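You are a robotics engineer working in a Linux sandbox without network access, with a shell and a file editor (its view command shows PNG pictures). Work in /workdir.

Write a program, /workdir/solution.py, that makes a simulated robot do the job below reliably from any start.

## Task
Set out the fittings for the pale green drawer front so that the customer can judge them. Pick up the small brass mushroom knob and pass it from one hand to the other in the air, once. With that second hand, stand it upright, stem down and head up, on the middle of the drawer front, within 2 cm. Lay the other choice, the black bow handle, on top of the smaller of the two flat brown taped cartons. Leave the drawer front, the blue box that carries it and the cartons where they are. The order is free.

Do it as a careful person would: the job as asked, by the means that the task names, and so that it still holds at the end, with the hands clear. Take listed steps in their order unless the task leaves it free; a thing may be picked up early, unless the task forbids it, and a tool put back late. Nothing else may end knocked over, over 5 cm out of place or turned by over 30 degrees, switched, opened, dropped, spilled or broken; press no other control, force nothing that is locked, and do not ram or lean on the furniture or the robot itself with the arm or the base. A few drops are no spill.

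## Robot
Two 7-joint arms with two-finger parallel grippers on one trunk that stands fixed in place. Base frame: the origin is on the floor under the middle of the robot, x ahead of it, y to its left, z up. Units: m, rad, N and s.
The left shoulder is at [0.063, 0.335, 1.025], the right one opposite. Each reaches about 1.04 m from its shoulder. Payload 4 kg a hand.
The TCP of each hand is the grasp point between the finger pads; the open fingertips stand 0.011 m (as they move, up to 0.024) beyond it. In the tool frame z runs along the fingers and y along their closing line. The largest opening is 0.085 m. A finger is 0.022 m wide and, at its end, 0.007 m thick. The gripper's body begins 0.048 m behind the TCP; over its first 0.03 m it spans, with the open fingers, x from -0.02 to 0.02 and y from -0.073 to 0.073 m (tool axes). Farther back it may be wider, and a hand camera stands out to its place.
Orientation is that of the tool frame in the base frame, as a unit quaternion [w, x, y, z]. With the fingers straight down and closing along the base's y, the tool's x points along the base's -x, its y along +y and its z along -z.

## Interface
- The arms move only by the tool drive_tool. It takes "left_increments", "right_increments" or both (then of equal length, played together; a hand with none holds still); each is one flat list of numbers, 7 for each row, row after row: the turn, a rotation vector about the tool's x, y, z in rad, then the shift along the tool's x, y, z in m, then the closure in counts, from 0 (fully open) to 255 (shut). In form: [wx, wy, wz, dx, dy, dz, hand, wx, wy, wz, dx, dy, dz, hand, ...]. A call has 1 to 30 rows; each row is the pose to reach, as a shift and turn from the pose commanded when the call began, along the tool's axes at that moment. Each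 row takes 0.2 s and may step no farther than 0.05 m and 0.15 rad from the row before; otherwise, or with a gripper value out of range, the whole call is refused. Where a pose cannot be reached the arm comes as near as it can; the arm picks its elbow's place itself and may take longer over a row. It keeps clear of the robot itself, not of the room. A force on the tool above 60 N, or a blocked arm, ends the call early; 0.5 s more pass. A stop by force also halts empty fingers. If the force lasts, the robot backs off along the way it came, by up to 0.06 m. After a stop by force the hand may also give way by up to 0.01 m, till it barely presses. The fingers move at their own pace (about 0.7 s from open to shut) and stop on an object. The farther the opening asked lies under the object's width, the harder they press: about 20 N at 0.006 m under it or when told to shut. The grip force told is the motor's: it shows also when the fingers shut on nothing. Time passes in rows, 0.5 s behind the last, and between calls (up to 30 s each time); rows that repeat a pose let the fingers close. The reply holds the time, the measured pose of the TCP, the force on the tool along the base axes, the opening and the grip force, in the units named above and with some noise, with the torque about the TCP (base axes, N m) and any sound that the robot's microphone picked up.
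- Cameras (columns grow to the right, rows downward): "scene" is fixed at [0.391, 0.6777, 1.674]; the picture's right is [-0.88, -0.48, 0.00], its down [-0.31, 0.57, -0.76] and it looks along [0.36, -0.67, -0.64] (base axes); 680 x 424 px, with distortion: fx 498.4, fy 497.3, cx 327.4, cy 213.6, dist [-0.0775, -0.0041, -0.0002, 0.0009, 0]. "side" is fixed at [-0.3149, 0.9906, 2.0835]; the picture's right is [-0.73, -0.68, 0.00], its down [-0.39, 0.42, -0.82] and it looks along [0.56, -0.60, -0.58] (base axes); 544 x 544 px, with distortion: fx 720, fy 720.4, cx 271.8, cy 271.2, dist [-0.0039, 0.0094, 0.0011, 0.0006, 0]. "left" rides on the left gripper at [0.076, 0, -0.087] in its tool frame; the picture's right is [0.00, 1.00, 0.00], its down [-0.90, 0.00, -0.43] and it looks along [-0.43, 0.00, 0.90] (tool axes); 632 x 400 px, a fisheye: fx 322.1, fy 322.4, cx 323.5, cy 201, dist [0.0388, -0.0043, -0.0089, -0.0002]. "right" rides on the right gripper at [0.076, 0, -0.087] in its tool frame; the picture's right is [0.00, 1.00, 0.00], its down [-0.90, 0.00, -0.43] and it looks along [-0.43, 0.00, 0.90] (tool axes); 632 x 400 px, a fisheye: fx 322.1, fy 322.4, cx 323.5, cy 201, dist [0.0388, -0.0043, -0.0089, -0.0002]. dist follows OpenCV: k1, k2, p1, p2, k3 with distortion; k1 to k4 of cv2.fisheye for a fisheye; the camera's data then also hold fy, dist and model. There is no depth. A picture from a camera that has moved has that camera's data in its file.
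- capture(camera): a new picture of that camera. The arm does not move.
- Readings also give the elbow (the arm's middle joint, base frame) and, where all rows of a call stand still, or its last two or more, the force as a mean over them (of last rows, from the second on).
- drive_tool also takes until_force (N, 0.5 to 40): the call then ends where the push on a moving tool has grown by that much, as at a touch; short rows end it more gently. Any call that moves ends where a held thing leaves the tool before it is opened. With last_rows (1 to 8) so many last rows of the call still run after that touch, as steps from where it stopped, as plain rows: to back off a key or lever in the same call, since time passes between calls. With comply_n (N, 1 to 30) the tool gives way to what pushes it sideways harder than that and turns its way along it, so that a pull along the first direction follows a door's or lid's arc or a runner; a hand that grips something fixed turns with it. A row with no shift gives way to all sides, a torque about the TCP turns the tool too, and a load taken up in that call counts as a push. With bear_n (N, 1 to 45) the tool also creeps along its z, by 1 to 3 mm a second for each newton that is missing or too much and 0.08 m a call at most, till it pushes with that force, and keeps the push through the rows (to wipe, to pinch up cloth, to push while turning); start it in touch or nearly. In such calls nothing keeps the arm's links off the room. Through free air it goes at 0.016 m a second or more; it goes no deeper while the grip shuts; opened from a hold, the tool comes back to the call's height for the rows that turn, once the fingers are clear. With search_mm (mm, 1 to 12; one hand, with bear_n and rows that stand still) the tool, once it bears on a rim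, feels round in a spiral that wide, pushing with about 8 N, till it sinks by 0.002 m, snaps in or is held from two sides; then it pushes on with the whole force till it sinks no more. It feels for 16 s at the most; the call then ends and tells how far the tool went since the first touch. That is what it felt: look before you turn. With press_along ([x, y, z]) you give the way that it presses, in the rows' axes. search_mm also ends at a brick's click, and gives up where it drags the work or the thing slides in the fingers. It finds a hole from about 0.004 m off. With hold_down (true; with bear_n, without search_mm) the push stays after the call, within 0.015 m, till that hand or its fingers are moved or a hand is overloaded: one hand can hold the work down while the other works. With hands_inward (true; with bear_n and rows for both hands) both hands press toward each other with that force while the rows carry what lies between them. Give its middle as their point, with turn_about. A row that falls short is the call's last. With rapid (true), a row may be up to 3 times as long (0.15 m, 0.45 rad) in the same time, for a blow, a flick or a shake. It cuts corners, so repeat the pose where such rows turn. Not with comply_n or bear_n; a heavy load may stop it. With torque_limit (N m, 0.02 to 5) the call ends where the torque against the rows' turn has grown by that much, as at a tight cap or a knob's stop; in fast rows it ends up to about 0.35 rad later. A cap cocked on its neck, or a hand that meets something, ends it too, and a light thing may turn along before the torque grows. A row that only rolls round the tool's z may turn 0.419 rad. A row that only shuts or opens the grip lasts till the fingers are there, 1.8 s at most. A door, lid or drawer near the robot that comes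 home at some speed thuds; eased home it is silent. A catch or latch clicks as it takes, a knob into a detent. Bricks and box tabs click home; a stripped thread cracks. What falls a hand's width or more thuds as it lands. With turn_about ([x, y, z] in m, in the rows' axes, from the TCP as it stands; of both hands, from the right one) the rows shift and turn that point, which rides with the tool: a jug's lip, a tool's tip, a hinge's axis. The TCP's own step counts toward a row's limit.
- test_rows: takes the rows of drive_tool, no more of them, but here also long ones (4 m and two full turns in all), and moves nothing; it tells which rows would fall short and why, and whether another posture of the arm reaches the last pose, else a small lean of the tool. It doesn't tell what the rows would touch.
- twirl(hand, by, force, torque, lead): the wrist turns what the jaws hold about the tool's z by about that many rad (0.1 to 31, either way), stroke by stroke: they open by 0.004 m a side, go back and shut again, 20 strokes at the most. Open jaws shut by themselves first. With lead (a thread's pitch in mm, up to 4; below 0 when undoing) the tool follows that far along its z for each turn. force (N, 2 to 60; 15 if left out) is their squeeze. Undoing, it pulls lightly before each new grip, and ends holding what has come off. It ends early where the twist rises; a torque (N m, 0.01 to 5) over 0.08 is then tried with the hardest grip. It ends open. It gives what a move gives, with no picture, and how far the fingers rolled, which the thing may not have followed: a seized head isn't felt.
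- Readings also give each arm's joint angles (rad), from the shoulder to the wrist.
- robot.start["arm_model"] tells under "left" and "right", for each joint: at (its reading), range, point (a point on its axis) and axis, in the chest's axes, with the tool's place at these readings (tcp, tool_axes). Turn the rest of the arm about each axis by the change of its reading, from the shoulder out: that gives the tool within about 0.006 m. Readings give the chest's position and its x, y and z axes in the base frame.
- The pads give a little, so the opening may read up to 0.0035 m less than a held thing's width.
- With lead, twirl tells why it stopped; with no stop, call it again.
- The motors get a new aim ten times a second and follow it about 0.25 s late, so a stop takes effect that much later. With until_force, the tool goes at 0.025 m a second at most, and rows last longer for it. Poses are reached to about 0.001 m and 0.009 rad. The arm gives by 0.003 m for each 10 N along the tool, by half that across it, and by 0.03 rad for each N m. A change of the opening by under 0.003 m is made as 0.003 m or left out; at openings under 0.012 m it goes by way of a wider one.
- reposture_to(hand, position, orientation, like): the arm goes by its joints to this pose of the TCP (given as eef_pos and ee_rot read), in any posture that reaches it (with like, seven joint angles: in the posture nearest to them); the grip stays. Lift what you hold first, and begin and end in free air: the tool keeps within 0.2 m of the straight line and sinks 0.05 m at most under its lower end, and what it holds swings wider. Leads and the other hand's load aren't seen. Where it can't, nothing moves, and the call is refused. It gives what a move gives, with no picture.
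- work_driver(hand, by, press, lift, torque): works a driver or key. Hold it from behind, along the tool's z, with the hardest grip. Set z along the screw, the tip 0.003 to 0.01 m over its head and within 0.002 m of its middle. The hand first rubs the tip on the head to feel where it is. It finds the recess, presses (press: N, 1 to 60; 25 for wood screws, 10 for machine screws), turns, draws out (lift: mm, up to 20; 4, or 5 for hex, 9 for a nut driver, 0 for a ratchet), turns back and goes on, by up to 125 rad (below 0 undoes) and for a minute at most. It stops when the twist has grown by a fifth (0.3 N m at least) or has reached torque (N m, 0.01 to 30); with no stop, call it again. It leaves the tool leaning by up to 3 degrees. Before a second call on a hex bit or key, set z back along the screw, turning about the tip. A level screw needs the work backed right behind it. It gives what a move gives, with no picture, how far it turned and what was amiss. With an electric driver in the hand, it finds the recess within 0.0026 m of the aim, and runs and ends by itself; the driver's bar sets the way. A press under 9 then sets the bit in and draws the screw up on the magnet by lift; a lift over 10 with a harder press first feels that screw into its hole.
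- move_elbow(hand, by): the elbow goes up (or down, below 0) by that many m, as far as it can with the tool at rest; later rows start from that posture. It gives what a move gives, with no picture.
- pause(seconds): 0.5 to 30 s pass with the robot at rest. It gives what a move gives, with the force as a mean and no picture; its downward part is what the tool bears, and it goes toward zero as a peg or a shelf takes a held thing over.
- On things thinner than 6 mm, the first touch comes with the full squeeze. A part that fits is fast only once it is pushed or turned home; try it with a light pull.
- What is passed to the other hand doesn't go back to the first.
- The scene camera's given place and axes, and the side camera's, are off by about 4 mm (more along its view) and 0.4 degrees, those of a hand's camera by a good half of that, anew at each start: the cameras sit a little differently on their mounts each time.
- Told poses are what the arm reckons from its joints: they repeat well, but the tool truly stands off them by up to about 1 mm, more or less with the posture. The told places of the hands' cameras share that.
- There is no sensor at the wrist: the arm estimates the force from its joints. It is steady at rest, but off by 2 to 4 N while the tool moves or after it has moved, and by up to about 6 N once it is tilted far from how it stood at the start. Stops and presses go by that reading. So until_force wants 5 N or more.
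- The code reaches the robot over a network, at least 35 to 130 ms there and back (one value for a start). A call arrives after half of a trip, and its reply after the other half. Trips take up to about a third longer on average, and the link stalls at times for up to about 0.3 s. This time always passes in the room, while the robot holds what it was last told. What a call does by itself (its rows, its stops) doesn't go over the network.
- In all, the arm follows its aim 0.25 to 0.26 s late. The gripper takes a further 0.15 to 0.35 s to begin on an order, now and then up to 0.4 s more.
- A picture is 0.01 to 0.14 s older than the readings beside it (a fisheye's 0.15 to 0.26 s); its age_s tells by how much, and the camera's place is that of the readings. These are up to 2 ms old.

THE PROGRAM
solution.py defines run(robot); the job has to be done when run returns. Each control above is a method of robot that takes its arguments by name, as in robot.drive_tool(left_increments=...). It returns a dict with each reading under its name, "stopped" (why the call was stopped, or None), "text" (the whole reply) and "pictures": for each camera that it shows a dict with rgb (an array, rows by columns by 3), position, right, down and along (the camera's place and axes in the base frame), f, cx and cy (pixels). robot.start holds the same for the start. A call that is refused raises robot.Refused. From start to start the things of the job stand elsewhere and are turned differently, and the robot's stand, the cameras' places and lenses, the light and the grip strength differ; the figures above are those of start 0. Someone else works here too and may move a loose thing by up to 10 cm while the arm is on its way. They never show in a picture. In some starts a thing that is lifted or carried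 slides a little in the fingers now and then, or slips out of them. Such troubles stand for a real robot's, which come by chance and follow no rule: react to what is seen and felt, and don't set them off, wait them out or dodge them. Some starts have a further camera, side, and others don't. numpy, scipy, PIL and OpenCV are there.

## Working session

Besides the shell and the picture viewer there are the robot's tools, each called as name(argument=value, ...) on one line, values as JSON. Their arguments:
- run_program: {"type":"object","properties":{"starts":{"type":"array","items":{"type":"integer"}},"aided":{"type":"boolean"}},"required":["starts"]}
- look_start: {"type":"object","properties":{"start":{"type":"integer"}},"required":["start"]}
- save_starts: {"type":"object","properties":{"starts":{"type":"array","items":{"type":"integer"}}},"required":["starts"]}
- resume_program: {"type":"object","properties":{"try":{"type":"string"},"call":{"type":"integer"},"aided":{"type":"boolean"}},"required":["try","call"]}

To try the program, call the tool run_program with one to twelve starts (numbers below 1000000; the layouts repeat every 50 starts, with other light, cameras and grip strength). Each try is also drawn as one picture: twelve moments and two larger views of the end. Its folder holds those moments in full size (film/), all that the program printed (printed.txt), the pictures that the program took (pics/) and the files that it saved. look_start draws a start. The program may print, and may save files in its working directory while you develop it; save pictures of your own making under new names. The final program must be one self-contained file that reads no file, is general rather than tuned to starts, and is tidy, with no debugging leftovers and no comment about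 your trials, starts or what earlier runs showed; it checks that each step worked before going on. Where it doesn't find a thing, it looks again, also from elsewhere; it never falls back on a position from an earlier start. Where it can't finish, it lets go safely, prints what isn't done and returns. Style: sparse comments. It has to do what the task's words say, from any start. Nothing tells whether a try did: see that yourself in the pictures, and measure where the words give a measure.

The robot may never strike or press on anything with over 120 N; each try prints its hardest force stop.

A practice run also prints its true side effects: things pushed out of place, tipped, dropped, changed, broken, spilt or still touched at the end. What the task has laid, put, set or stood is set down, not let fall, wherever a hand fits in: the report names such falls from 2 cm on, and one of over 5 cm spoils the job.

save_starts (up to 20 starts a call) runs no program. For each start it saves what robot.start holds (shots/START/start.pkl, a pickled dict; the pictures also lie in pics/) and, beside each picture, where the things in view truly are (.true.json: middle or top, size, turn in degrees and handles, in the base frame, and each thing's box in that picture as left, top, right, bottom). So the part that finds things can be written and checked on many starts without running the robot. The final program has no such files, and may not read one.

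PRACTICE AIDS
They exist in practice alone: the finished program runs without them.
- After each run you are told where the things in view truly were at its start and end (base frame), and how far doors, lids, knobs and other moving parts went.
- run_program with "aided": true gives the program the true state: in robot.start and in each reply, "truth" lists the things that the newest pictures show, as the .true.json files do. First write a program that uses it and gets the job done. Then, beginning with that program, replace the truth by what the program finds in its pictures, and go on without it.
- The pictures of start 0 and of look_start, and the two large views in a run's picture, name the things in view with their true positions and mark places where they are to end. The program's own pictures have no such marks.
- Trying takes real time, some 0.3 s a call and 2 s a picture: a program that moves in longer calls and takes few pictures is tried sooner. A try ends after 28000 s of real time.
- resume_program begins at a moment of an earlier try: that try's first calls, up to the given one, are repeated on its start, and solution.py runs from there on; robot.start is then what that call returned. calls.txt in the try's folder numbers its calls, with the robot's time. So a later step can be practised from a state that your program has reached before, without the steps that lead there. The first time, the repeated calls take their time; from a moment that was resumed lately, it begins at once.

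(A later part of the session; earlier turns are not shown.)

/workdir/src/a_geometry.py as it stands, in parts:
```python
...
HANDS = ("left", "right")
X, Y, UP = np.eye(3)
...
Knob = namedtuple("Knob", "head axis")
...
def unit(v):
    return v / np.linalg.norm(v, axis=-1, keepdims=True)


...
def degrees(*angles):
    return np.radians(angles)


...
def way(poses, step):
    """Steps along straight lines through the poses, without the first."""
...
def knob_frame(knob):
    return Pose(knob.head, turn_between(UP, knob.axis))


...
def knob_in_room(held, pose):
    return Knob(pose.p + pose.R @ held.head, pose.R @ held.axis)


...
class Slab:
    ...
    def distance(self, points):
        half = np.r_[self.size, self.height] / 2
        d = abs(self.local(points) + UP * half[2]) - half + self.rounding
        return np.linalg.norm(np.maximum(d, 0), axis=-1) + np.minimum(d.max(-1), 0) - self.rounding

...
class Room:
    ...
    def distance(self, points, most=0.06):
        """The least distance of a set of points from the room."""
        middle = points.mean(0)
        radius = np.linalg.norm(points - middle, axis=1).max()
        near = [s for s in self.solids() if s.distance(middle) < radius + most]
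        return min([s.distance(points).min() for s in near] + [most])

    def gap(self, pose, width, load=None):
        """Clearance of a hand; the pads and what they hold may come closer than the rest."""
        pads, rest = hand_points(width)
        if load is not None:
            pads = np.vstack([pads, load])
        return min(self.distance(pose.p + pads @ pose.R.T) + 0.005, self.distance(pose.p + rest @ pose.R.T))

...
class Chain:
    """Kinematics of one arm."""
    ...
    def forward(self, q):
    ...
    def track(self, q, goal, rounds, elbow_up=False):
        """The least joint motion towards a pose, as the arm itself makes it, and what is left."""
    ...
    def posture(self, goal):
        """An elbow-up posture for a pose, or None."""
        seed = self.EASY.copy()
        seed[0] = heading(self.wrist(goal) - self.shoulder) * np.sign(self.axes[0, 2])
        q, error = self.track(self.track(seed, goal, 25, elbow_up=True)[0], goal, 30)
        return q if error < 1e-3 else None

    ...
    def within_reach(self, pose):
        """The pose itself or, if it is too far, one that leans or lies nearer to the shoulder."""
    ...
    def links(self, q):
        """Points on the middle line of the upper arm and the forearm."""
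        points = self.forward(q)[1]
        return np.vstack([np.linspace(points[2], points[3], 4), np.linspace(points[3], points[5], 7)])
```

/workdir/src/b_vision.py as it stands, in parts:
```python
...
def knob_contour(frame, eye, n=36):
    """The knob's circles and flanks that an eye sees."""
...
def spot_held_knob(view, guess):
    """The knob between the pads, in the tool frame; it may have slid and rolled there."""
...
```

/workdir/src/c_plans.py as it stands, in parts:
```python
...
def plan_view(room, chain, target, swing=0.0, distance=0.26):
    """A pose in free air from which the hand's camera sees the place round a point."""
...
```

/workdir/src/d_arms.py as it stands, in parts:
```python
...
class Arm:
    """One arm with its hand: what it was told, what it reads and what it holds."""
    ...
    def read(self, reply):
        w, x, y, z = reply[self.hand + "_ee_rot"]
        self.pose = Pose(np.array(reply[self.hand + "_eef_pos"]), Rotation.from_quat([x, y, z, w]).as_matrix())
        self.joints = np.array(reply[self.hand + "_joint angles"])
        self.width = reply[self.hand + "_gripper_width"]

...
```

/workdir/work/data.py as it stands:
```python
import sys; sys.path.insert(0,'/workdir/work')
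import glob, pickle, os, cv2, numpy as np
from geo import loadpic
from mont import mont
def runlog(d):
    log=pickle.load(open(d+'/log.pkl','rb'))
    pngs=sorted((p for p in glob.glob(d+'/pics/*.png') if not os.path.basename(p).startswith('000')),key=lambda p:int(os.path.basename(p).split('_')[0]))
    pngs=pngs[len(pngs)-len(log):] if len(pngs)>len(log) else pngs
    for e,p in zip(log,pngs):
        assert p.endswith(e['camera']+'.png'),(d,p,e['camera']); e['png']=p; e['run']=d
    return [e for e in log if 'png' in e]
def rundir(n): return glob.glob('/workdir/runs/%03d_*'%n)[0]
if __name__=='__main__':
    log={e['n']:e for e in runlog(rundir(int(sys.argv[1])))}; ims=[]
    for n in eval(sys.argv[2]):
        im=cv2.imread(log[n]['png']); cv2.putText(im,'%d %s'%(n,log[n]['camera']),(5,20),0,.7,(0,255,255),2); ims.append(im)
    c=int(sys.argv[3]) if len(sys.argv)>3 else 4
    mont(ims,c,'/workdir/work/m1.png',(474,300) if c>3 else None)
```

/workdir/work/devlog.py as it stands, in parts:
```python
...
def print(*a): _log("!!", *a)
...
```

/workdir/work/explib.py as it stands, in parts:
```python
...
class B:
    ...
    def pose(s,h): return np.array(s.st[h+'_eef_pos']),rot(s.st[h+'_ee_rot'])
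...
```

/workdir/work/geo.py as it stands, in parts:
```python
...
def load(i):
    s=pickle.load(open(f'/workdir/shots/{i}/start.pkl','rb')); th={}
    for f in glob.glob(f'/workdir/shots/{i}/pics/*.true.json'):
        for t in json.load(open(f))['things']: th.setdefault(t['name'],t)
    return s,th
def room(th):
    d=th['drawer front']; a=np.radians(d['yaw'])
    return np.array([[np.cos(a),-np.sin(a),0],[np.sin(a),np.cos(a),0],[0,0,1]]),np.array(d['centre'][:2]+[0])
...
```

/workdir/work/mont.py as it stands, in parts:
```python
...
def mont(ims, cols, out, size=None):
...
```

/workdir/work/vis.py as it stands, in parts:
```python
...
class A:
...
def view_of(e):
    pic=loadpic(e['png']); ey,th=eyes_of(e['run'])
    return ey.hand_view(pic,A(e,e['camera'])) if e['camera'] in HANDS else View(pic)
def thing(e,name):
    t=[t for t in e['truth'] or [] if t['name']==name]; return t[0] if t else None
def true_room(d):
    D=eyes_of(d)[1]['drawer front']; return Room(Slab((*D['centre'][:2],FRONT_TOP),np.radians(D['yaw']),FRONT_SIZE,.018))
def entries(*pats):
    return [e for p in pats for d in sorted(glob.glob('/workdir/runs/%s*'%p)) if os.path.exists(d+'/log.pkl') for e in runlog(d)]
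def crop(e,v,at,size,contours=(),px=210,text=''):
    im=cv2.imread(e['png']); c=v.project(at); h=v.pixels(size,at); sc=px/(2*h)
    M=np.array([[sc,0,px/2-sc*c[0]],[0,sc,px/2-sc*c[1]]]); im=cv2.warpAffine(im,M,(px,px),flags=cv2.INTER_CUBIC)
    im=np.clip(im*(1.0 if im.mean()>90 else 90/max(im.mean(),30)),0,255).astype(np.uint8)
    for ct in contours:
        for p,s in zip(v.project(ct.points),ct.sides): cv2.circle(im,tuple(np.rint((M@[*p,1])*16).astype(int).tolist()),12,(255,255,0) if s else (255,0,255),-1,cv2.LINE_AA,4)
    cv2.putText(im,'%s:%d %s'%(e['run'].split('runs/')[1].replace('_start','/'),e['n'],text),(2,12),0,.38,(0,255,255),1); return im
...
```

```bash
cd /workdir; sed 's/ q \[[^]]*\]//' runs/013_start5/dev.txt | cut -c1-200
```

```text
1 t8 L unwind<survey 0 [0.478, 0.397, 1.305] w85.3 F [0.9, -2.5, -2.0]   
2 t17 R unwind<survey 0 [0.478, -0.397, 1.305] w85.3 F [1.6, 0.1, -2.6]   
3 capture left look<views_in_place<find_front<survey 
4 capture right look<views_in_place<find_front<survey 
5 capture scene views_in_place<find_front<survey 
6 capture side views_in_place<find_front<survey 
7 t22 L go<look_at<survey 11 [0.668, 0.149, 1.23] w85.3 F [2.1, -1.1, -1.6]   
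8 capture left look<look_at<survey 
   measured [0.3  0.14] moved [-1.2  4.8] yaw -0.1 err [ 1.6 -0.5]
   measured [0.262 0.58 ] kept err [ 1.6 -0.6]
   measured [0.31 0.66] moved [ 0.6 -0.5] yaw 1.4 
   spot_knob  at [0.797 0.246 0.988] tilt 0 az 0 | err [2.4 0.1 0. ] | true [0.795, 0.246, 0.988] tilt 0 yaw 98.0 [0.79 1.  ]
9 capture left look<views_in_place<search_views<search 
   spot_handle  at [ 0.798 -0.583  0.876] yaw -62 | err [ 0.5 -0.9  0. ] | true [0.798, -0.582, 0.876] tilt 0 yaw -62.0 [1.34 1.  ]
10 t30 L go<look_at<search 20 [0.672, -0.441, 0.933] w85.3 F [2.5, 0.2, -1.7]   cpu 1.8
11 capture left look<look_at<search 
   spot_handle  at [ 0.799 -0.584  0.876] yaw -62 | err [ 1.2 -1.7  0. ] | true [0.798, -0.582, 0.876] tilt 0 yaw -62.0 [1.37 1.  ]
12 t32 R jaws<pick 1 [0.478, -0.397, 1.305] w42.0 F [2.0, -0.8, -1.4]   
13 t42 L rest<go<pick 30 [0.478, 0.397, 1.305] w85.3 F [0.3, -2.9, -2.3]   cpu 2.7
14 t42 L rest<go<pick 1 [0.478, 0.396, 1.305] w85.3 F [0.2, -2.8, -2.3]   
15 t47 L unwind<rest<go<pick 0 [0.478, 0.396, 1.305] w85.3 F [0.1, -2.1, -1.8]   
16 t51 R go<pick 15 [0.761, -0.536, 0.945] w42.0 F [2.3, -1.1, -1.3]   
17 capture right look<pick 
   spot_handle guess at [ 0.798 -0.582  0.876] yaw -62 | err [ 0.4 -0.5  0. ] | true [0.798, -0.582, 0.876] tilt 0 yaw -62.0 [1.3 1. ]
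18 t53 R line<pick 5 [0.773, -0.56, 0.918] w42.0 F [1.1, 0.4, -1.8]   
19 capture right look<pick 
   spot_handle guess at [ 0.798 -0.583  0.876] yaw -62 | err [ 0.3 -0.8  0. ] | true [0.798, -0.582, 0.876] tilt 0 yaw -62.0 [1.26 1.  ]
20 t56 R touch<pick 9 [0.783, -0.579, 0.896] w42.0 F [3.5, 0.6, -1.1]   
21 capture right look<pick 
   spot_handle guess at [ 0.798 -0.582  0.876] yaw -62 | err [-0.2  0.3  0. ] | true [0.798, -0.582, 0.876] tilt 0 yaw -62.0 [1.36 0.65]
22 t57 R touch<pick 2 [0.782, -0.578, 0.897] w42.0 F [3.7, -0.5, -2.3]   
23 t58 R jaws<grip<pick 1 [0.782, -0.578, 0.896] w9.3 F [3.9, -0.6, -2.2]   
24 t59 R grip<pick 2 [0.782, -0.578, 0.896] w9.3 F [3.7, -0.5, -2.2]   
25 t61 R line<carry<lay_handle 5 [0.783, -0.578, 0.915] w0.0 F [1.0, -0.5, -4.2] STOP stopped in row 5 (right hand): the held thing left the tool; the commanded pose   
!! Setback: right hand: stopped in row 5 (right hand): the held thing left the tool; the commanded pose is now the measured one
27 t64 R withdraw<back_off 8 [0.766, -0.546, 0.949] w0.0 F [2.7, -2.6, -4.5]   
28 t66 R jaws<look_at<search_views<search 1 [0.766, -0.546, 0.949] w43.5 F [2.4, -2.6, -4.1]   
29 t68 R go<look_at<search_views 8 [0.665, -0.543, 0.992] w43.5 F [1.8, 0.0, -1.6]   
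30 capture right look<look_at<search_views<search 
   spot_handle  at [ 0.799 -0.58   0.876] yaw -61 | err [0.8 1.8 0. ] | true [0.798, -0.582, 0.876] tilt 0 yaw -61.0 [1.41 1.  ]
31 t72 R go<pick 8 [0.76, -0.533, 0.946] w40.9 F [2.2, -1.6, -2.4]   
32 capture right look<pick 
   spot_handle guess at [ 0.798 -0.582  0.876] yaw -61 | err [-0.   0.1  0. ] | true [0.798, -0.582, 0.876] tilt 0 yaw -61.0 [1.25 1.  ]
33 t74 R line<pick 6 [0.772, -0.56, 0.918] w40.3 F [2.4, -0.6, -2.6]   
34 capture right look<pick 
   spot_handle guess at [ 0.799 -0.583  0.876] yaw -61 | err [ 0.5 -0.9  0. ] | true [0.798, -0.582, 0.876] tilt 0 yaw -61.0 [1.24 1.  ]
35 t76 R touch<pick 9 [0.784, -0.579, 0.896] w40.9 F [1.8, 0.4, -2.3]   
36 capture right look<pick 
   spot_handle guess at [ 0.798 -0.582  0.876] yaw -61 | err [-0.1  0.5  0. ] | true [0.798, -0.582, 0.876] tilt 0 yaw -61.0 [1.33 0.65]
37 t78 R touch<pick 2 [0.783, -0.578, 0.896] w40.9 F [1.9, -1.2, -1.9]   
38 t79 R jaws<grip<pick 1 [0.783, -0.578, 0.896] w9.3 F [1.8, -1.1, -1.5]   
39 t80 R grip<pick 2 [0.783, -0.578, 0.896] w9.3 F [1.6, -0.9, -1.0]   
40 t82 R line<carry<lay_handle 5 [0.783, -0.578, 0.914] w8.7 F [1.2, -1.3, -5.3]   
41 t88 R go<carry<lay_handle 26 [0.898, -0.126, 1.019] w8.7 F [0.2, 2.0, -3.8]   
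42 t90 R touch<lower<lay_handle 9 [0.898, -0.126, 1.008] w8.7 F [-0.4, -0.6, 0.3] STOP stopped in row 7 (right hand): the force on the tool changed by as much as was a  
44 t92 R touch<lower<lay_handle 5 [0.898, -0.126, 1.007] w8.7 F [-4.2, 0.4, 5.5]   
   off 7.5 mm 0.011 rad
45 t94 R jaws<lower<lay_handle 1 [0.898, -0.126, 1.006] w29.9 F [-0.6, 0.2, 0.7]   
   off 7.3 mm 0.011 rad
46 t96 R withdraw<lower<lay_handle 9 [0.851, -0.138, 1.049] w29.9 F [1.0, -0.7, -2.8]   
47 t98 R jaws<look_at<search_views<search 1 [0.85, -0.138, 1.049] w44.1 F [0.8, 0.9, -2.3]   
48 t99 R go<look_at<search_views 4 [0.774, -0.158, 1.085] w44.1 F [-0.4, -0.9, 0.6]   
49 capture right look<look_at<search_views<search 
   spot_handle  at [ 0.905 -0.112  0.981] yaw 14 | err [-0.   1.5  0. ] | true [0.905, -0.113, 0.981] tilt 0 yaw 14.0 [1.27 1.  ]
   measured [0.3  0.14] moved [-1.8  1. ] yaw -0.1 err [-0.2  0.5]
50 t104 R go<look_at<search_views 11 [0.73, 0.076, 1.128] w44.1 F [-0.4, -0.2, 2.4]   cpu 1.8
51 capture right look<look_at<search_views<search 
   spot_knob  at [0.794 0.247 0.988] tilt 0 az 0 | err [-0.9  1.1  0. ] | true [0.795, 0.246, 0.988] tilt 0 yaw 98.0 [0.77 1.  ]
   measured [0.3  0.14] moved [-0.1  0.7] yaw 0.3 err [-0.3  1.2]
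52 t107 L jaws<pick<pick_knob 1 [0.478, 0.396, 1.305] w44.4 F [0.9, -2.9, -0.6]   
53 t111 R rest<go<pick 18 [0.478, -0.398, 1.305] w44.1 F [1.1, 1.8, -3.5]   
54 t118 R unwind<rest<go<pick<pick_knob 0 [0.477, -0.399, 1.305] w44.1 F [0.2, -1.0, -2.5]   
55 t122 L go<pick<pick_knob 13 [0.742, 0.254, 1.058] w44.4 F [1.4, -0.8, -0.5]   
56 capture left look<pick<pick_knob 
   spot_knob guess at [0.796 0.246 0.988] tilt 0 az 0 | err [ 1.3 -0.4  0. ] | true [0.795, 0.246, 0.988] tilt 0 yaw 98.0 [0.89 1.  ]
57 t124 L line<pick<pick_knob 6 [0.77, 0.25, 1.028] w44.4 F [1.5, -0.8, -0.5]   
   off 1.8 mm 0.004 rad
58 capture left look<pick<pick_knob 
   spot_knob guess at [0.796 0.245 0.988] tilt 0 az 0 | err [ 0.9 -0.7  0. ] | true [0.795, 0.246, 0.988] tilt 0 yaw 98.0 [0.92 1.  ]
59 t127 L touch<pick<pick_knob 9 [0.788, 0.247, 1.004] w44.4 F [0.9, -1.0, -0.4]   
60 capture left look<pick<pick_knob 
   spot_knob guess at [0.796 0.246 0.988] tilt 0 az 0 | err [ 0.8 -0.4  0. ] | true [0.795, 0.246, 0.988] tilt 0 yaw 98.0 [0.95 1.  ]
61 t129 L jaws<grip<pick<pick_knob 1 [0.788, 0.247, 1.005] w31.6 F [1.0, -1.2, -0.1]   
62 t130 L grip<pick<pick_knob 2 [0.788, 0.247, 1.005] w31.6 F [1.0, -1.3, -0.1]   
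63 capture left look<check_hold 
   spot_held_knob  at [0.796 0.246 0.989] tilt 0 az -174 hold [ 1.5 -0.2  9.9] a50 ay0.00 | err [0.9 0.1 1.1] | true [0.795, 0.246, 0.988] tilt 0 yaw 98.0 [0.89 0.92]
64 t132 L line<carry<set_down 5 [0.788, 0.247, 1.022] w31.6 F [1.0, -0.7, -0.1]   
   off 1.5 mm 0.004 rad
65 t135 L go<carry<set_down 8 [0.737, 0.31, 0.966] w31.6 F [0.6, -2.6, -1.1]   
   off 2.0 mm 0.002 rad
66 capture left look<check_hold<set_down 
   spot_held_knob  at [0.745 0.31  0.948] tilt 0 az -36 hold [ 0.4  0.2 11.6] a50 ay0.00 | err [ 0.8 -0.1 -0.9] | true [0.744, 0.31, 0.949] tilt 0 yaw 103.0 [0.99 1.01]
67 t138 L touch<lower<set_down 9 [0.738, 0.31, 0.95] w31.6 F [2.2, -1.4, 2.5]   
   off 2.0 mm 0.005 rad
68 t139 L jaws<lower<set_down 1 [0.737, 0.31, 0.947] w44.1 F [1.4, -1.5, 0.9]   
   off 1.8 mm 0.006 rad
69 t141 L withdraw<lower<set_down 9 [0.693, 0.312, 1.001] w44.1 F [1.5, -0.8, -0.6]   
70 t143 L go<look_at<search_views 6 [0.628, 0.383, 1.03] w44.1 F [1.5, -1.3, 0.3]   
71 capture left look<look_at<search_views<search 
   spot_knob  at [0.746 0.308 0.933] tilt 0 az 0 | err [ 1.1 -1.6  0. ] | true [0.745, 0.31, 0.933] tilt 0 yaw 103.0 [0.89 1.  ]
   measured [0.3  0.14] kept err [-0.3  1.2]
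72 t148 L go<pick<pick_knob 9 [0.746, 0.309, 1.023] w44.1 F [0.8, -0.1, -0.2]   cpu 1.5
73 capture left look<pick<pick_knob 
   spot_knob guess at [0.746 0.31  0.933] tilt 0 az 0 | err [ 0.7 -0.5  0. ] | true [0.745, 0.31, 0.933] tilt 0 yaw 103.0 [1.02 1.  ]
74 t150 L line<pick<pick_knob 6 [0.745, 0.31, 0.983] w44.1 F [1.3, 0.9, 1.4]   
75 capture left look<pick<pick_knob 
   spot_knob guess at [0.746 0.31  0.933] tilt 0 az 0 | err [ 1.  -0.3  0. ] | true [0.745, 0.31, 0.933] tilt 0 yaw 103.0 [0.89 1.  ]
76 t153 L touch<pick<pick_knob 9 [0.746, 0.311, 0.952] w44.4 F [0.4, 0.5, 1.3]   
   off 1.5 mm 0.005 rad
77 capture left look<pick<pick_knob 
   spot_knob guess at [0.746 0.31  0.933] tilt 0 az 0 | err [ 1.3 -0.1  0. ] | true [0.745, 0.31, 0.933] tilt 0 yaw 103.0 [0.95 0.73]
78 t154 L jaws<grip<pick<pick_knob 1 [0.746, 0.311, 0.952] w31.6 F [0.6, 0.2, 1.9]   
79 t155 L grip<pick<pick_knob 2 [0.746, 0.311, 0.952] w31.6 F [0.5, 0.2, 2.0]   
80 capture left look<check_hold 
   spot_held_knob  at [0.742 0.311 0.93 ] tilt 5 az -7 hold [-2.6  0.  13.4] a85 ay0.01 | err [-2.9 -0.2 -3.3] | true [0.745, 0.311, 0.933] tilt 0 yaw 103.0 [0.54 0.64]
81 t157 R jaws<pass_knob 1 [0.477, -0.399, 1.305] w48.1 F [0.8, -1.8, -0.6]   
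82 t162 R pass_knob 17 [0.762, 0.032, 1.153] w48.1 F [-1.7, -0.8, -0.4]   
83 capture right look<pass_knob 
   measured [0.3  0.14] moved [ 0.5 -0.9] yaw 0.2 err [0.2 0.4]
84 t164 L line<carry<pass_knob 5 [0.745, 0.31, 0.97] w31.6 F [0.5, 1.0, 0.2]   
   off 1.8 mm 0.004 rad
85 t169 L go<carry<pass_knob 21 [0.844, 0.09, 1.137] w31.6 F [2.0, 0.9, -1.4]   
   off 1.8 mm 0.009 rad
86 t171 R line<pass_knob 6 [0.806, 0.055, 1.139] w48.1 F [-1.9, -0.8, 0.4]   
87 capture left look<check_hold<pass_knob 
   spot_held_knob  at [0.854 0.076 1.124] tilt 58 az 122 hold [-1.7  0.2 12.4] a90 ay-0.04 | err [ 0.7 -1.4 -1.6] | true [0.853, 0.077, 1.126] tilt 58 yaw 45.0 [0.83 0.96]
88 t173 R line<pass_knob 3 [0.814, 0.059, 1.139] w48.1 F [-1.6, 0.4, 1.5]   
89 t175 R touch<pass_knob 7 [0.839, 0.073, 1.131] w48.1 F [-1.4, -0.7, 0.6]   
90 t176 R jaws<grip<pass_knob 1 [0.839, 0.073, 1.131] w31.6 F [-1.9, -0.3, 1.4]   
91 t178 R grip<pass_knob 2 [0.839, 0.073, 1.131] w31.6 F [-1.8, -0.1, 1.7]   
92 t179 L jaws<pass_knob 1 [0.845, 0.09, 1.137] w40.0 F [2.3, 0.8, -1.1]   
93 t181 L withdraw<pass_knob 9 [0.811, 0.139, 1.174] w40.0 F [2.0, 1.0, -1.8]   
94 capture right look<check_hold 
   spot_held_knob  at [0.853 0.078 1.126] tilt 58 az 122 hold [ 6.4 -0.1 13.7] a12 ay-0.00 | err [-0.2  0.3 -0.3] | true [0.853, 0.078, 1.126] tilt 57 yaw 45.0 [0.94 0.94]
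95 t185 R go<carry<set_down 10 [0.855, 0.065, 1.104] w31.6 F [-2.4, 0.0, 1.9]   
96 capture right look<check_hold<set_down 
   spot_held_knob  at [0.863 0.076 1.099] tilt 2 az 59 hold [ 6.8 -0.3 13. ] a12 ay-0.00 | err [-0.4  0.5  0.7] | true [0.863, 0.076, 1.098] tilt 2 yaw 68.0 [0.92 0.93]
97 t188 R touch<lower<set_down 10 [0.855, 0.065, 1.086] w31.6 F [0.7, 0.8, 5.7] STOP stopped in row 10 (right hand): the force on the tool changed by as much as was   
99 t191 R jaws<lower<set_down 1 [0.855, 0.065, 1.086] w44.4 F [0.6, 1.0, 4.7]   
100 t193 R withdraw<lower<set_down 9 [0.816, 0.01, 1.103] w44.4 F [-0.5, 1.5, 2.7]   
101 t197 L rest<go<look_at 14 [0.477, 0.396, 1.303] w40.0 F [0.2, -3.1, -1.1]   
   off 2.1 mm 0.005 rad
102 t201 L unwind<rest<go<look_at<search_views<search 0 [0.478, 0.396, 1.304] w40.0 F [-1.1, -2.2, -0.9]   
103 t203 R go<look_at<search_views 7 [0.74, 0.012, 1.177] w44.4 F [-0.2, 0.4, -0.1]   
104 capture right look<look_at<search_views<search 
   spot_knob  at [0.864 0.077 1.08 ] tilt 0 az 0 | err [0.9 1.1 0. ] | true [0.863, 0.076, 1.08] tilt 0 yaw 67.0 [1.03 1.  ]
   measured [0.3  0.14] moved [-0.2  0.4] yaw 0.3 err [0.  0.8]
   NO ROUTE right 0.03 spacing 0.660 t7.9
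   NO ROUTE right 0.011 spacing 0.660 t7.5
105 t224 R rest<go<look_at 16 [0.477, -0.399, 1.304] w44.4 F [0.3, 1.6, -2.0]   cpu 16.5
106 t232 R unwind<rest<go<look_at<search_views<search 0 [0.477, -0.398, 1.305] w44.4 F [2.2, -1.5, -2.4]   
107 t236 R go<look_at<search_views 14 [0.833, -0.247, 1.066] w44.4 F [-1.0, 1.7, 2.2]   
108 capture right look<look_at<search_views<search 
   spot_handle  at [ 0.905 -0.112  0.981] yaw 14 | err [0.1 1.  0. ] | true [0.905, -0.113, 0.981] tilt 0 yaw 14.0 [1.17 1.  ]
   measured [0.3  0.14] kept err [0.  0.8]
109 t241 R go<look_at<search_views 12 [0.719, 0.084, 1.175] w44.4 F [0.2, -0.3, -1.9]   cpu 2.0
110 capture right look<look_at<search_views<search 
   spot_knob  at [0.864 0.076 1.08 ] tilt 0 az 0 | err [1.5 0.4 0. ] | true [0.863, 0.076, 1.08] tilt 0 yaw 67.0 [1.03 1.  ]
   measured [0.3  0.14] moved [ 1.  -0.4] yaw 0.3 err [1.  0.4]
111 t246 R rest<clear_hands 17 [0.478, -0.399, 1.304] w44.4 F [0.7, 1.5, -1.6]   
112 t255 R unwind<rest<clear_hands 0 [0.478, -0.398, 1.305] w44.4 F [0.0, -0.3, -0.9]   
!! Done.
```

View /workdir/runs/013_start5/film.png

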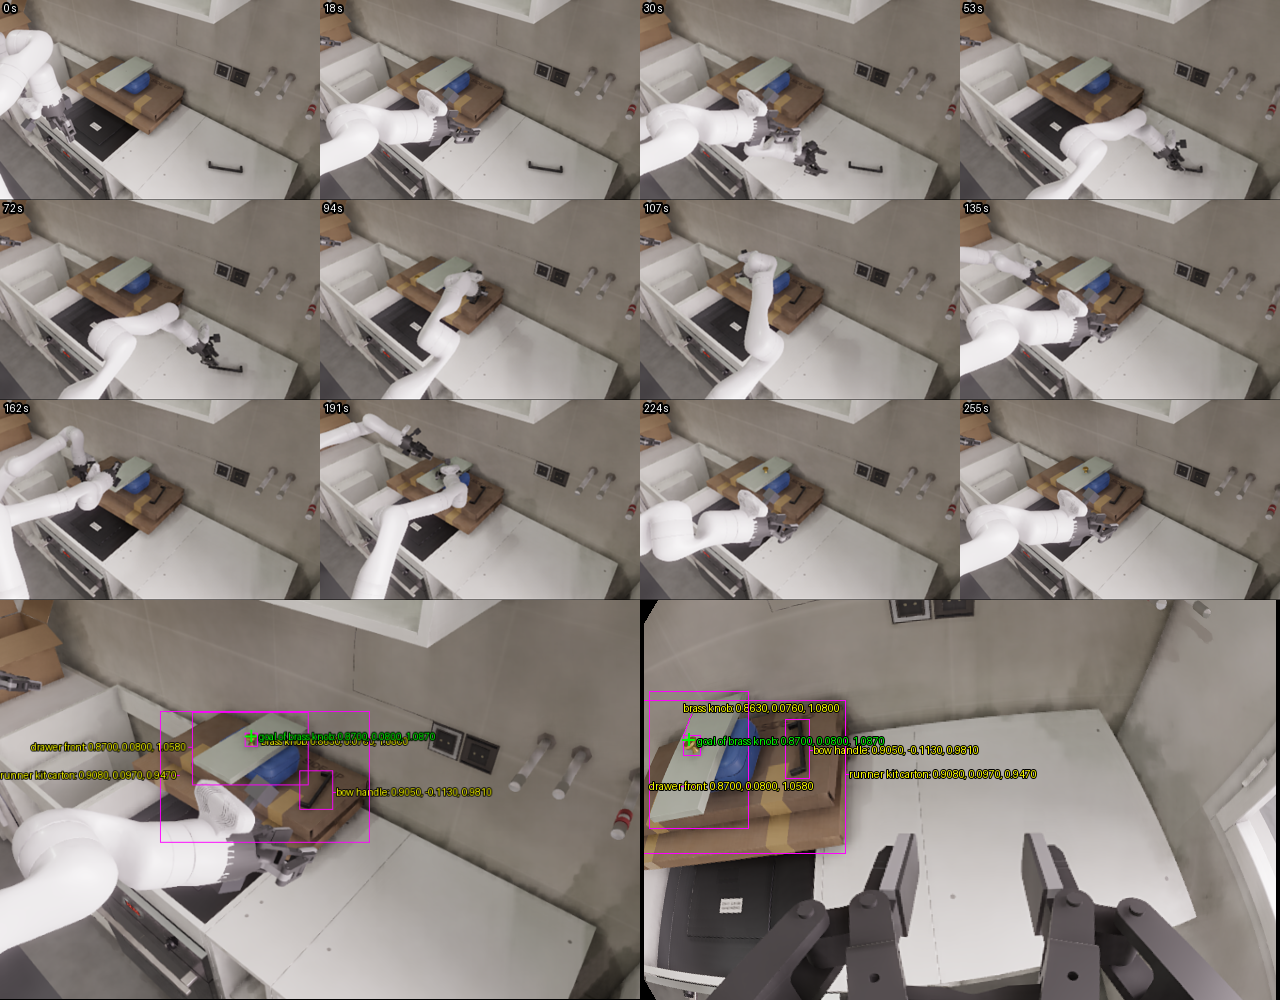

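```bash
cd /workdir && sed -n 40,47p runs/013_start5/calls.txt | cut -c1-300; grep -E "^(4[0-6]) " runs/013_start5/dev.txt | cut -c1-170; for r in 14 21; do echo; grep -E "off [3-9]|off [0-9][0-9]|STOP|NO ROUTE|None|measured \[0.(26|31)|lower|held" runs/013_start$r/dev.txt | sed 's/ q \[[^]]*\]//' | cut -c1-190; done
```

```text
40 81.6 s drive_tool
41 87.7 s drive_tool
42 89.7 s drive_tool
43 90.9 s pause
44 92.5 s drive_tool
45 94.1 s drive_tool
46 96.5 s drive_tool
47 97.7 s drive_tool
40 t82 R line<carry<lay_handle 5 [0.783, -0.578, 0.914] q [-0.2, 1.0, -0.2, 1.1, 1.1, 0.9, -1.6] w8.7 F [1.2, -1.3, -5.3]   
41 t88 R go<carry<lay_handle 26 [0.898, -0.126, 1.019] q [-0.0, 1.0, -0.8, 0.8, 1.0, 0.8, -0.4] w8.7 F [0.2, 2.0, -3.8]   
42 t90 R touch<lower<lay_handle 9 [0.898, -0.126, 1.008] q [-0.0, 1.0, -0.8, 0.8, 1.0, 0.8, -0.4] w8.7 F [-0.4, -0.6, 0.3] STOP stopped in row 7 (right hand): the force o
44 t92 R touch<lower<lay_handle 5 [0.898, -0.126, 1.007] q [-0.0, 1.0, -0.8, 0.8, 1.0, 0.7, -0.4] w8.7 F [-4.2, 0.4, 5.5]   
45 t94 R jaws<lower<lay_handle 1 [0.898, -0.126, 1.006] q [-0.0, 1.0, -0.8, 0.8, 1.0, 0.7, -0.5] w29.9 F [-0.6, 0.2, 0.7]   
46 t96 R withdraw<lower<lay_handle 9 [0.851, -0.138, 1.049] q [-0.1, 0.9, -0.8, 1.0, 1.0, 0.7, -0.5] w29.9 F [1.0, -0.7, -2.8]   

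   measured [0.262 0.58 ] kept err [1.1 0.9]
   measured [0.31 0.66] moved [-0.  -0.2] yaw 1.6 
25 t61 R touch<lower<lay_handle 9 [0.85, -0.024, 1.002] w8.8 F [-2.0, 2.9, 2.3]   
26 t63 R jaws<lower<lay_handle 1 [0.85, -0.025, 1.002] w29.9 F [-1.7, 0.8, 3.1]   
27 t65 R withdraw<lower<lay_handle 9 [0.81, -0.032, 1.058] w30.4 F [-1.2, 2.5, -0.2]   
   spot_held_knob  at [0.932 0.334 0.989] tilt 0 az -17 hold [ 1.5  0.2 11.2] a40 ay0.00 | err [ 0.5 -0.3  1.1] | true [0.931, 0.334, 0.988] tilt 0 yaw 40.0 [0.94 0.93]
   spot_held_knob  at [ 0.572 -0.1    0.897] tilt 0 az -5 hold [-1.1  0.1 14.3] a40 ay0.00 | err [ 1.1  0.  -3. ] | true [0.571, -0.1, 0.9] tilt 0 yaw 49.0 [0.98 0.99]
49 t108 L touch<lower<set_down 8 [0.562, -0.096, 0.899] w31.7 F [0.1, -2.6, -0.5]   
50 t109 L jaws<lower<set_down 1 [0.562, -0.096, 0.899] w43.9 F [0.2, -2.6, -0.4]   
51 t111 L withdraw<lower<set_down 9 [0.512, -0.077, 0.944] w43.9 F [-0.5, -3.0, 0.0]   
   NO ROUTE left 0.03 spacing 0.218 t5.0
   NO ROUTE left 0.011 spacing 0.218 t5.0
   spot_held_knob  at [ 0.57  -0.1    0.881] tilt 0 az 0 hold [-0.5  0.1 13. ] a90 ay0.00 | err [-0.2 -0.6 -1.6] | true [0.57, -0.099, 0.883] tilt 0 yaw 49.0 [0.88 0.91]
   NO ROUTE right 0.03 spacing -0.050 t0.0
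   NO ROUTE right 0.011 spacing -0.050 t0.0
   spot_held_knob  at [0.807 0.174 1.123] tilt 48 az 130 hold [-1.2  0.1 14.1] a90 ay-0.00 | err [ 0.5 -0.9 -2.7] | true [0.806, 0.175, 1.126] tilt 48 yaw 45.0 [0.95 0.97]
   spot_held_knob  at [0.807 0.176 1.123] tilt 48 az 129 hold [ 4.7 -0.  14.8] a14 ay-0.00 | err [ 2.4 -0.  -1.8] | true [0.805, 0.176, 1.125] tilt 48 yaw 45.0 [1.   1.01]
   spot_held_knob  at [0.816 0.176 1.099] tilt 0 az -137 hold [ 5.2  0.  14.3] a14 ay-0.00 | err [ 1.8  0.5 -1.9] | true [0.814, 0.175, 1.101] tilt 0 yaw 54.0 [1.01 1.03]
80 t184 R touch<lower<set_down 10 [0.806, 0.164, 1.086] w30.7 F [-1.5, 0.4, 5.4]   
81 t185 R jaws<lower<set_down 1 [0.806, 0.163, 1.084] w43.7 F [-1.7, -1.4, 1.6]   
82 t187 R withdraw<lower<set_down 9 [0.768, 0.108, 1.1] w43.7 F [-0.3, 1.8, 0.1]   

   measured [0.262 0.58 ] kept err [0.8 0.9]
   measured [0.31 0.66] moved [-0.3 -1.8] yaw 1.6 
   spot_handle  None | true [0.598, -0.576, 0.876] tilt 0 yaw -105.0 [1.43 0.57]
   spot_handle  None | true [0.598, -0.576, 0.876] tilt 0 yaw -105.0 [1.57 0.58]
27 t69 R touch<lower<lay_handle 9 [0.802, -0.124, 1.002] w9.0 F [0.5, 1.3, 1.5]   
28 t70 R jaws<lower<lay_handle 1 [0.801, -0.124, 1.001] w30.4 F [-2.1, 1.2, 3.0]   
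29 t73 R withdraw<lower<lay_handle 9 [0.774, -0.131, 1.064] w30.4 F [-1.4, 1.4, 0.6]   
   spot_held_knob  at [0.908 0.37  0.988] tilt 0 az 2 hold [ 0.1 -0.2 11. ] a50 ay0.00 | err [0.9 0.3 0.4] | true [0.907, 0.37, 0.988] tilt 0 yaw -62.0 [0.91 0.93]
   spot_held_knob  at [0.727 0.338 1.004] tilt 0 az -12 hold [-1.6 -0.2 12.9] a50 ay0.00 | err [ 0.8  0.1 -2.2] | true [0.726, 0.338, 1.006] tilt 0 yaw -64.0 [0.95 1.  ]
49 t118 L touch<lower<set_down 9 [0.72, 0.337, 1.005] w31.4 F [-2.1, -0.9, 4.3]   
50 t120 L jaws<lower<set_down 1 [0.72, 0.337, 1.006] w43.5 F [-1.0, -1.1, 2.0]   
51 t123 L withdraw<lower<set_down 9 [0.675, 0.337, 1.058] w43.5 F [-0.2, -1.5, -0.4]   
   spot_held_knob  at [0.727 0.337 0.988] tilt 0 az -159 hold [-0.  -0.2 11.1] a90 ay0.00 | err [ 0.8  0.2 -0.1] | true [0.726, 0.337, 0.988] tilt 0 yaw -64.0 [0.97 1.02]
   spot_held_knob  at [0.766 0.074 1.123] tilt 48 az 126 hold [-1.9  0.1 14.1] a90 ay0.00 | err [ 1.2 -1.2 -3.2] | true [0.765, 0.075, 1.126] tilt 48 yaw -120.0 [0.93 0.96]
   spot_held_knob  at [0.766 0.076 1.125] tilt 48 az 126 hold [ 6.7 -0.  13.7] a14 ay-0.00 | err [ 1.   0.3 -0.2] | true [0.765, 0.076, 1.125] tilt 48 yaw -120.0 [0.99 0.98]
   spot_held_knob  at [0.763 0.077 1.098] tilt 0 az -143 hold [ 6.9 -0.  13.5] a14 ay-0.00 | err [ 0.4  0.5 -0.5] | true [0.763, 0.076, 1.099] tilt 0 yaw -99.0 [0.97 1.  ]
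79 t171 R touch<lower<set_down 10 [0.755, 0.065, 1.086] w31.4 F [-1.9, 1.8, 2.6]   
   off 3.2 mm 0.007 rad
80 t172 R jaws<lower<set_down 1 [0.755, 0.065, 1.083] w43.5 F [-3.6, 1.7, 1.1]   
81 t175 R withdraw<lower<set_down 9 [0.715, 0.009, 1.1] w43.5 F [-1.2, 0.5, -3.5]   
   NO ROUTE right 0.03 spacing 0.471 t6.7
   NO ROUTE right 0.011 spacing 0.471 t7.7
```

```bash
cd /workdir && ls runs/013_start5/film/ && cat > work/t12.py <<'E'
from vis import *
d='/workdir/runs/013_start5'; s=pickle.load(open(d+'/start.pkl','rb')); room=true_room(d); ch=Chain(s,'right')
es=runlog(d)
for e in es:
    if e['n'] in (36,49): a=A(e,'right'); print(e['n'],a.pose.p,np.degrees(np.arcsin(-a.pose.R[2,2])),ch.forward(np.array(e['right_joint angles']))[0].p)
print(ch.low,ch.high)
q=np.array([-0.0, 1.0, -0.8, 0.8, 1.0, 0.75, -0.45]); p,pts,_=ch.forward(q); print(p.p,pts, room.distance(ch.links(q),.2))
E
cd work; python3 t12.py
```

```text
00_0s.png
01_18s.png
02_30s.png
03_53s.png
04_72s.png
05_94s.png
06_107s.png
07_135s.png
08_162s.png
09_191s.png
10_224s.png
11_255s.png
36 [ 0.783 -0.579  0.896] 44.988197977313256 [ 0.783 -0.58   0.895]
49 [ 0.773 -0.158  1.085] 43.13208639816734 [ 0.774 -0.158  1.086]
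[-3.054 -2.199 -3.054  0.035 -3.054 -2.042 -3.054] [3.054 2.199 3.054 2.531 3.054 2.042 3.054]
[ 0.902 -0.121  1.038] [[ 0.06  -0.33   0.896]
 [ 0.06  -0.335  1.025]
 [ 0.237 -0.342  1.138]
 [ 0.412 -0.338  1.256]
 [ 0.588 -0.226  1.25 ]
 [ 0.678 -0.171  1.246]
 [ 0.799 -0.144  1.133]] 0.2
```

```bash
cd /workdir && python3 -c "
import cv2,numpy as np
a=cv2.imread('runs/013_start5/film/05_94s.png'); print(a.shape)
h,w=a.shape[:2]
a=cv2.resize(a[int(h*.15):int(h*.75),int(w*.25):int(w*.7)],None,fx=2.5,fy=2.5,interpolation=cv2.INTER_CUBIC); cv2.imwrite('work/m1.png',a)"
```

```text
(400, 640, 3)
```

View /workdir/work/m1.png

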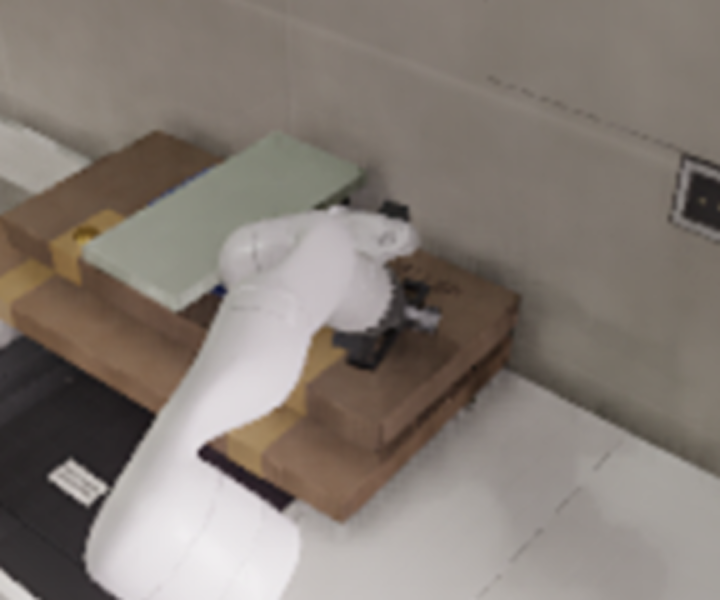

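```bash
cd /workdir && cat > work/probe.py <<'E'


def run(robot):
    def go(dz, n, hand, **o):
        r0 = robot.pause(seconds=0.5); w, x, y, z = r0["right_ee_rot"]; R = Rotation.from_quat([x, y, z, w]).as_matrix()
        rows = [float(v) for k in list(range(1, n + 1)) + [n] for v in (0, 0, 0, *(R.T @ (UP * dz * k / n)), hand)]
        r = robot.drive_tool(right_increments=rows, **o); print(dz, o, [l for l in r["text"].splitlines() if "left" not in l and "chest" not in l and "joint" not in l and "elbow" not in l and "rot" not in l])
    go(-0.009, 4, 255, until_force=9)
    go(0, 1, 166)
    go(0, 3, 166)
    r = robot.capture(camera="right"); print([t for t in r["truth"] if "handle" in t["name"]])
    go(0.003, 2, 166)
    go(0.003, 2, 166)
    go(0.003, 2, 166)
E
cat src/a_geometry.py work/probe.py > solution.py
```

```text
(no output)
```

resume_program(try="013_start5", call=43, aided=true)

```text
start 5: the program ran to its end; ended at 106 s after 13 calls; force stops 0; side effects: none; picture: runs/014_start5/film.png
truly, at the start (base frame, m): brass knob middle [0.795, 0.246, 0.988], turned 98.0 degrees; drawer front middle [0.87, 0.08, 1.058], turned 0.0 degrees; bow handle middle [0.798, -0.582, 0.876], turned -62.0 degrees; runner kit carton middle [0.908, 0.097, 0.947], turned -90.0 degrees
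truly, at the end (base frame, m): brass knob middle [0.795, 0.246, 0.988], turned 98.0 degrees; drawer front middle [0.87, 0.08, 1.058], turned 0.0 degrees; bow handle middle [0.905, -0.113, 0.981], turned 14.0 degrees; runner kit carton middle [0.908, 0.097, 0.947], turned -90.0 degrees; lunch box middle [0.89, 0.08, 0.996], turned -90.0 degrees; lunch box lid middle [0.887, 0.08, 1.042], turned to -0.0 degrees (shut 0.0, open 105.0); flat pack carton middle [0.868, 0.133, 0.895], turned -89.0 degrees
truly, parts that move: lunch box lid turns from 0 (shut) to 105 (open) degrees: -0 at the start, -0 to -0 on the way, -0 at the end
-0.009 {'until_force': 9} ['clock: 93.6', 'right_eef_pos: [0.8977, -0.1263, 1.0072]', 'right_ft_force: [-2.1, -0.4, 6.9]', 'right_wrist_torque: [-0.14, -0.05, 0.3]', 'right_gripper_width: 0.0087', 'right_finger_force: 30.9']
0 {} ['clock: 96.9', 'right_eef_pos: [0.8976, -0.1263, 1.0073]', 'right_ft_force: [-0.7, 0.7, 0.1]', 'right_mean force: [-0.78, 0.61, 0.26]', 'right_wrist_torque: [-0.18, -0.13, 0.25]', 'right_gripper_width: 0.0299', 'right_finger_force: 0.1']
0 {} ['clock: 99.4', 'right_eef_pos: [0.8976, -0.1263, 1.0073]', 'right_ft_force: [-0.8, 0.7, 0.1]', 'right_mean force: [-0.73, 0.62, 0.15]', 'right_wrist_torque: [-0.18, -0.14, 0.25]', 'right_gripper_width: 0.0299', 'right_finger_force: 0.0']
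[{'name': 'bow handle', 'centre': [0.905, -0.113, 0.981], 'size': [0.15, 0.032, 0.012], 'yaw': 14.0, 'tilt': 0, 'foot_top_z': [0.975, 0.987]}]
0.003 {} ['clock: 101.8', 'right_eef_pos: [0.8977, -0.1262, 1.0012]', 'right_ft_force: [1.4, 0.2, -0.8]', 'right_wrist_torque: [-0.11, 0.0, 0.26]', 'right_gripper_width: 0.0299', 'right_finger_force: 0.1']
0.003 {} ['clock: 104.1', 'right_eef_pos: [0.8979, -0.1261, 1.004]', 'right_ft_force: [1.4, -1.3, -1.4]', 'right_wrist_torque: [0.1, -0.08, 0.25]', 'right_gripper_width: 0.0299', 'right_finger_force: 0.1']
0.003 {} ['clock: 106.4', 'right_eef_pos: [0.8983, -0.1258, 1.0071]', 'right_ft_force: [0.5, -2.5, -2.8]', 'right_wrist_torque: [0.16, -0.2, 0.37]', 'right_gripper_width: 0.0299', 'right_finger_force: 0.1']
```

```bash
cd /workdir/work && cat > t13.py <<'E'
from vis import *
exec(open('/workdir/src/d_arms.py').read())
import types
def arms_at(d,n):
    s=pickle.load(open(d+'/start.pkl','rb')); e=[e for e in runlog(d) if e['n']==n][0]
    rb=types.SimpleNamespace(start=s); arms={h:Arm(rb,h) for h in HANDS}
    for h,a in arms.items(): a.read(e); a.goal=a.pose; a.other=arms['left' if h=='right' else 'right']
    return arms,e
if __name__=='__main__':
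    d='/workdir/runs/013_start5'; arms,e=arms_at(d,104); room=true_room(d); a=arms['right']
    print(a.joints, a.chain.posture(a.pose))
    goal=plan_view(room,a.chain,np.array([.905,-.125,.981]))[1]
    j=a.joints
    for p in way([a.pose,goal],.035):
        p=a.chain.within_reach(p); j,err=a.chain.track(j,p,6); print(j,'%.4f'%err,'%.3f %.3f'%(room.distance(a.chain.links(j),.1),room.gap(p,.044)))
E
python3 t13.py; grep -E "^(10[3-7]) " ../runs/013_start5/dev.txt | cut -c1-150; cat > t14.py <<'E'
from vis import *
ims=[]
for e in entries('013'):
    if 'check_hold' not in e['who']: continue
    t=thing(e,'brass knob'); v=view_of(e); g=Knob(*e['held']); f=spot_held_knob(v,g)
    k=knob_in_room(f,v.pose); tr=Knob(np.array(t['centre'])+.009*k.axis,k.axis)
    if 'pass' in e['who'] or 'set_down' in e['who']: ims+= [crop(e,v,k.head,.022,[],300),crop(e,v,k.head,.022,[knob_contour(knob_frame(k),v.eye)],300,str(np.round(1e3*(k.head-tr.head)@unit(k.head-v.eye),1)))]
mont(ims[:12],4,'m1.png')
E
python3 t14.py
```

```text
[-2.213 -0.801 -1.798  0.979  1.908 -1.121 -2.56 ] [ 0.461  0.55  -0.002  1.004 -0.008  0.767  0.017]
[-2.212 -0.798 -1.796  1.063  1.894 -1.079 -2.509] 0.0000 0.100 0.060
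[-2.22  -0.798 -1.798  1.137  1.876 -1.041 -2.459] 0.0000 0.100 0.060
[-2.236 -0.799 -1.804  1.202  1.854 -1.006 -2.411] 0.0000 0.100 0.060
[-2.258 -0.804 -1.812  1.259  1.828 -0.974 -2.364] 0.0000 0.100 0.060
[-2.286 -0.811 -1.823  1.309  1.798 -0.944 -2.319] 0.0000 0.100 0.060
[-2.319 -0.82  -1.837  1.352  1.765 -0.917 -2.274] 0.0000 0.100 0.060
103 t203 R go<look_at<search_views 7 [0.74, 0.012, 1.177] q [-2.2, -0.8, -1.8, 1.0, 1.9, -1.1, -2.6] w44.4 F [-0.2, 0.4, -0.1]   
104 capture right look<look_at<search_views<search 
105 t224 R rest<go<look_at 16 [0.477, -0.399, 1.304] q [-1.4, -0.5, -0.5, 1.8, 2.2, -1.1, -2.3] w44.4 F [0.3, 1.6, -2.0]   cpu 16.5
106 t232 R unwind<rest<go<look_at<search_views<search 0 [0.477, -0.398, 1.305] q [-0.2, -0.4, 0.0, 1.8, -0.0, 0.7, 0.0] w44.4 F [2.2, -1.5, -2.4]   
107 t236 R go<look_at<search_views 14 [0.833, -0.247, 1.066] q [-0.1, 1.0, 0.4, 0.6, -1.2, 1.4, 1.4] w44.4 F [-1.0, 1.7, 2.2]   
```

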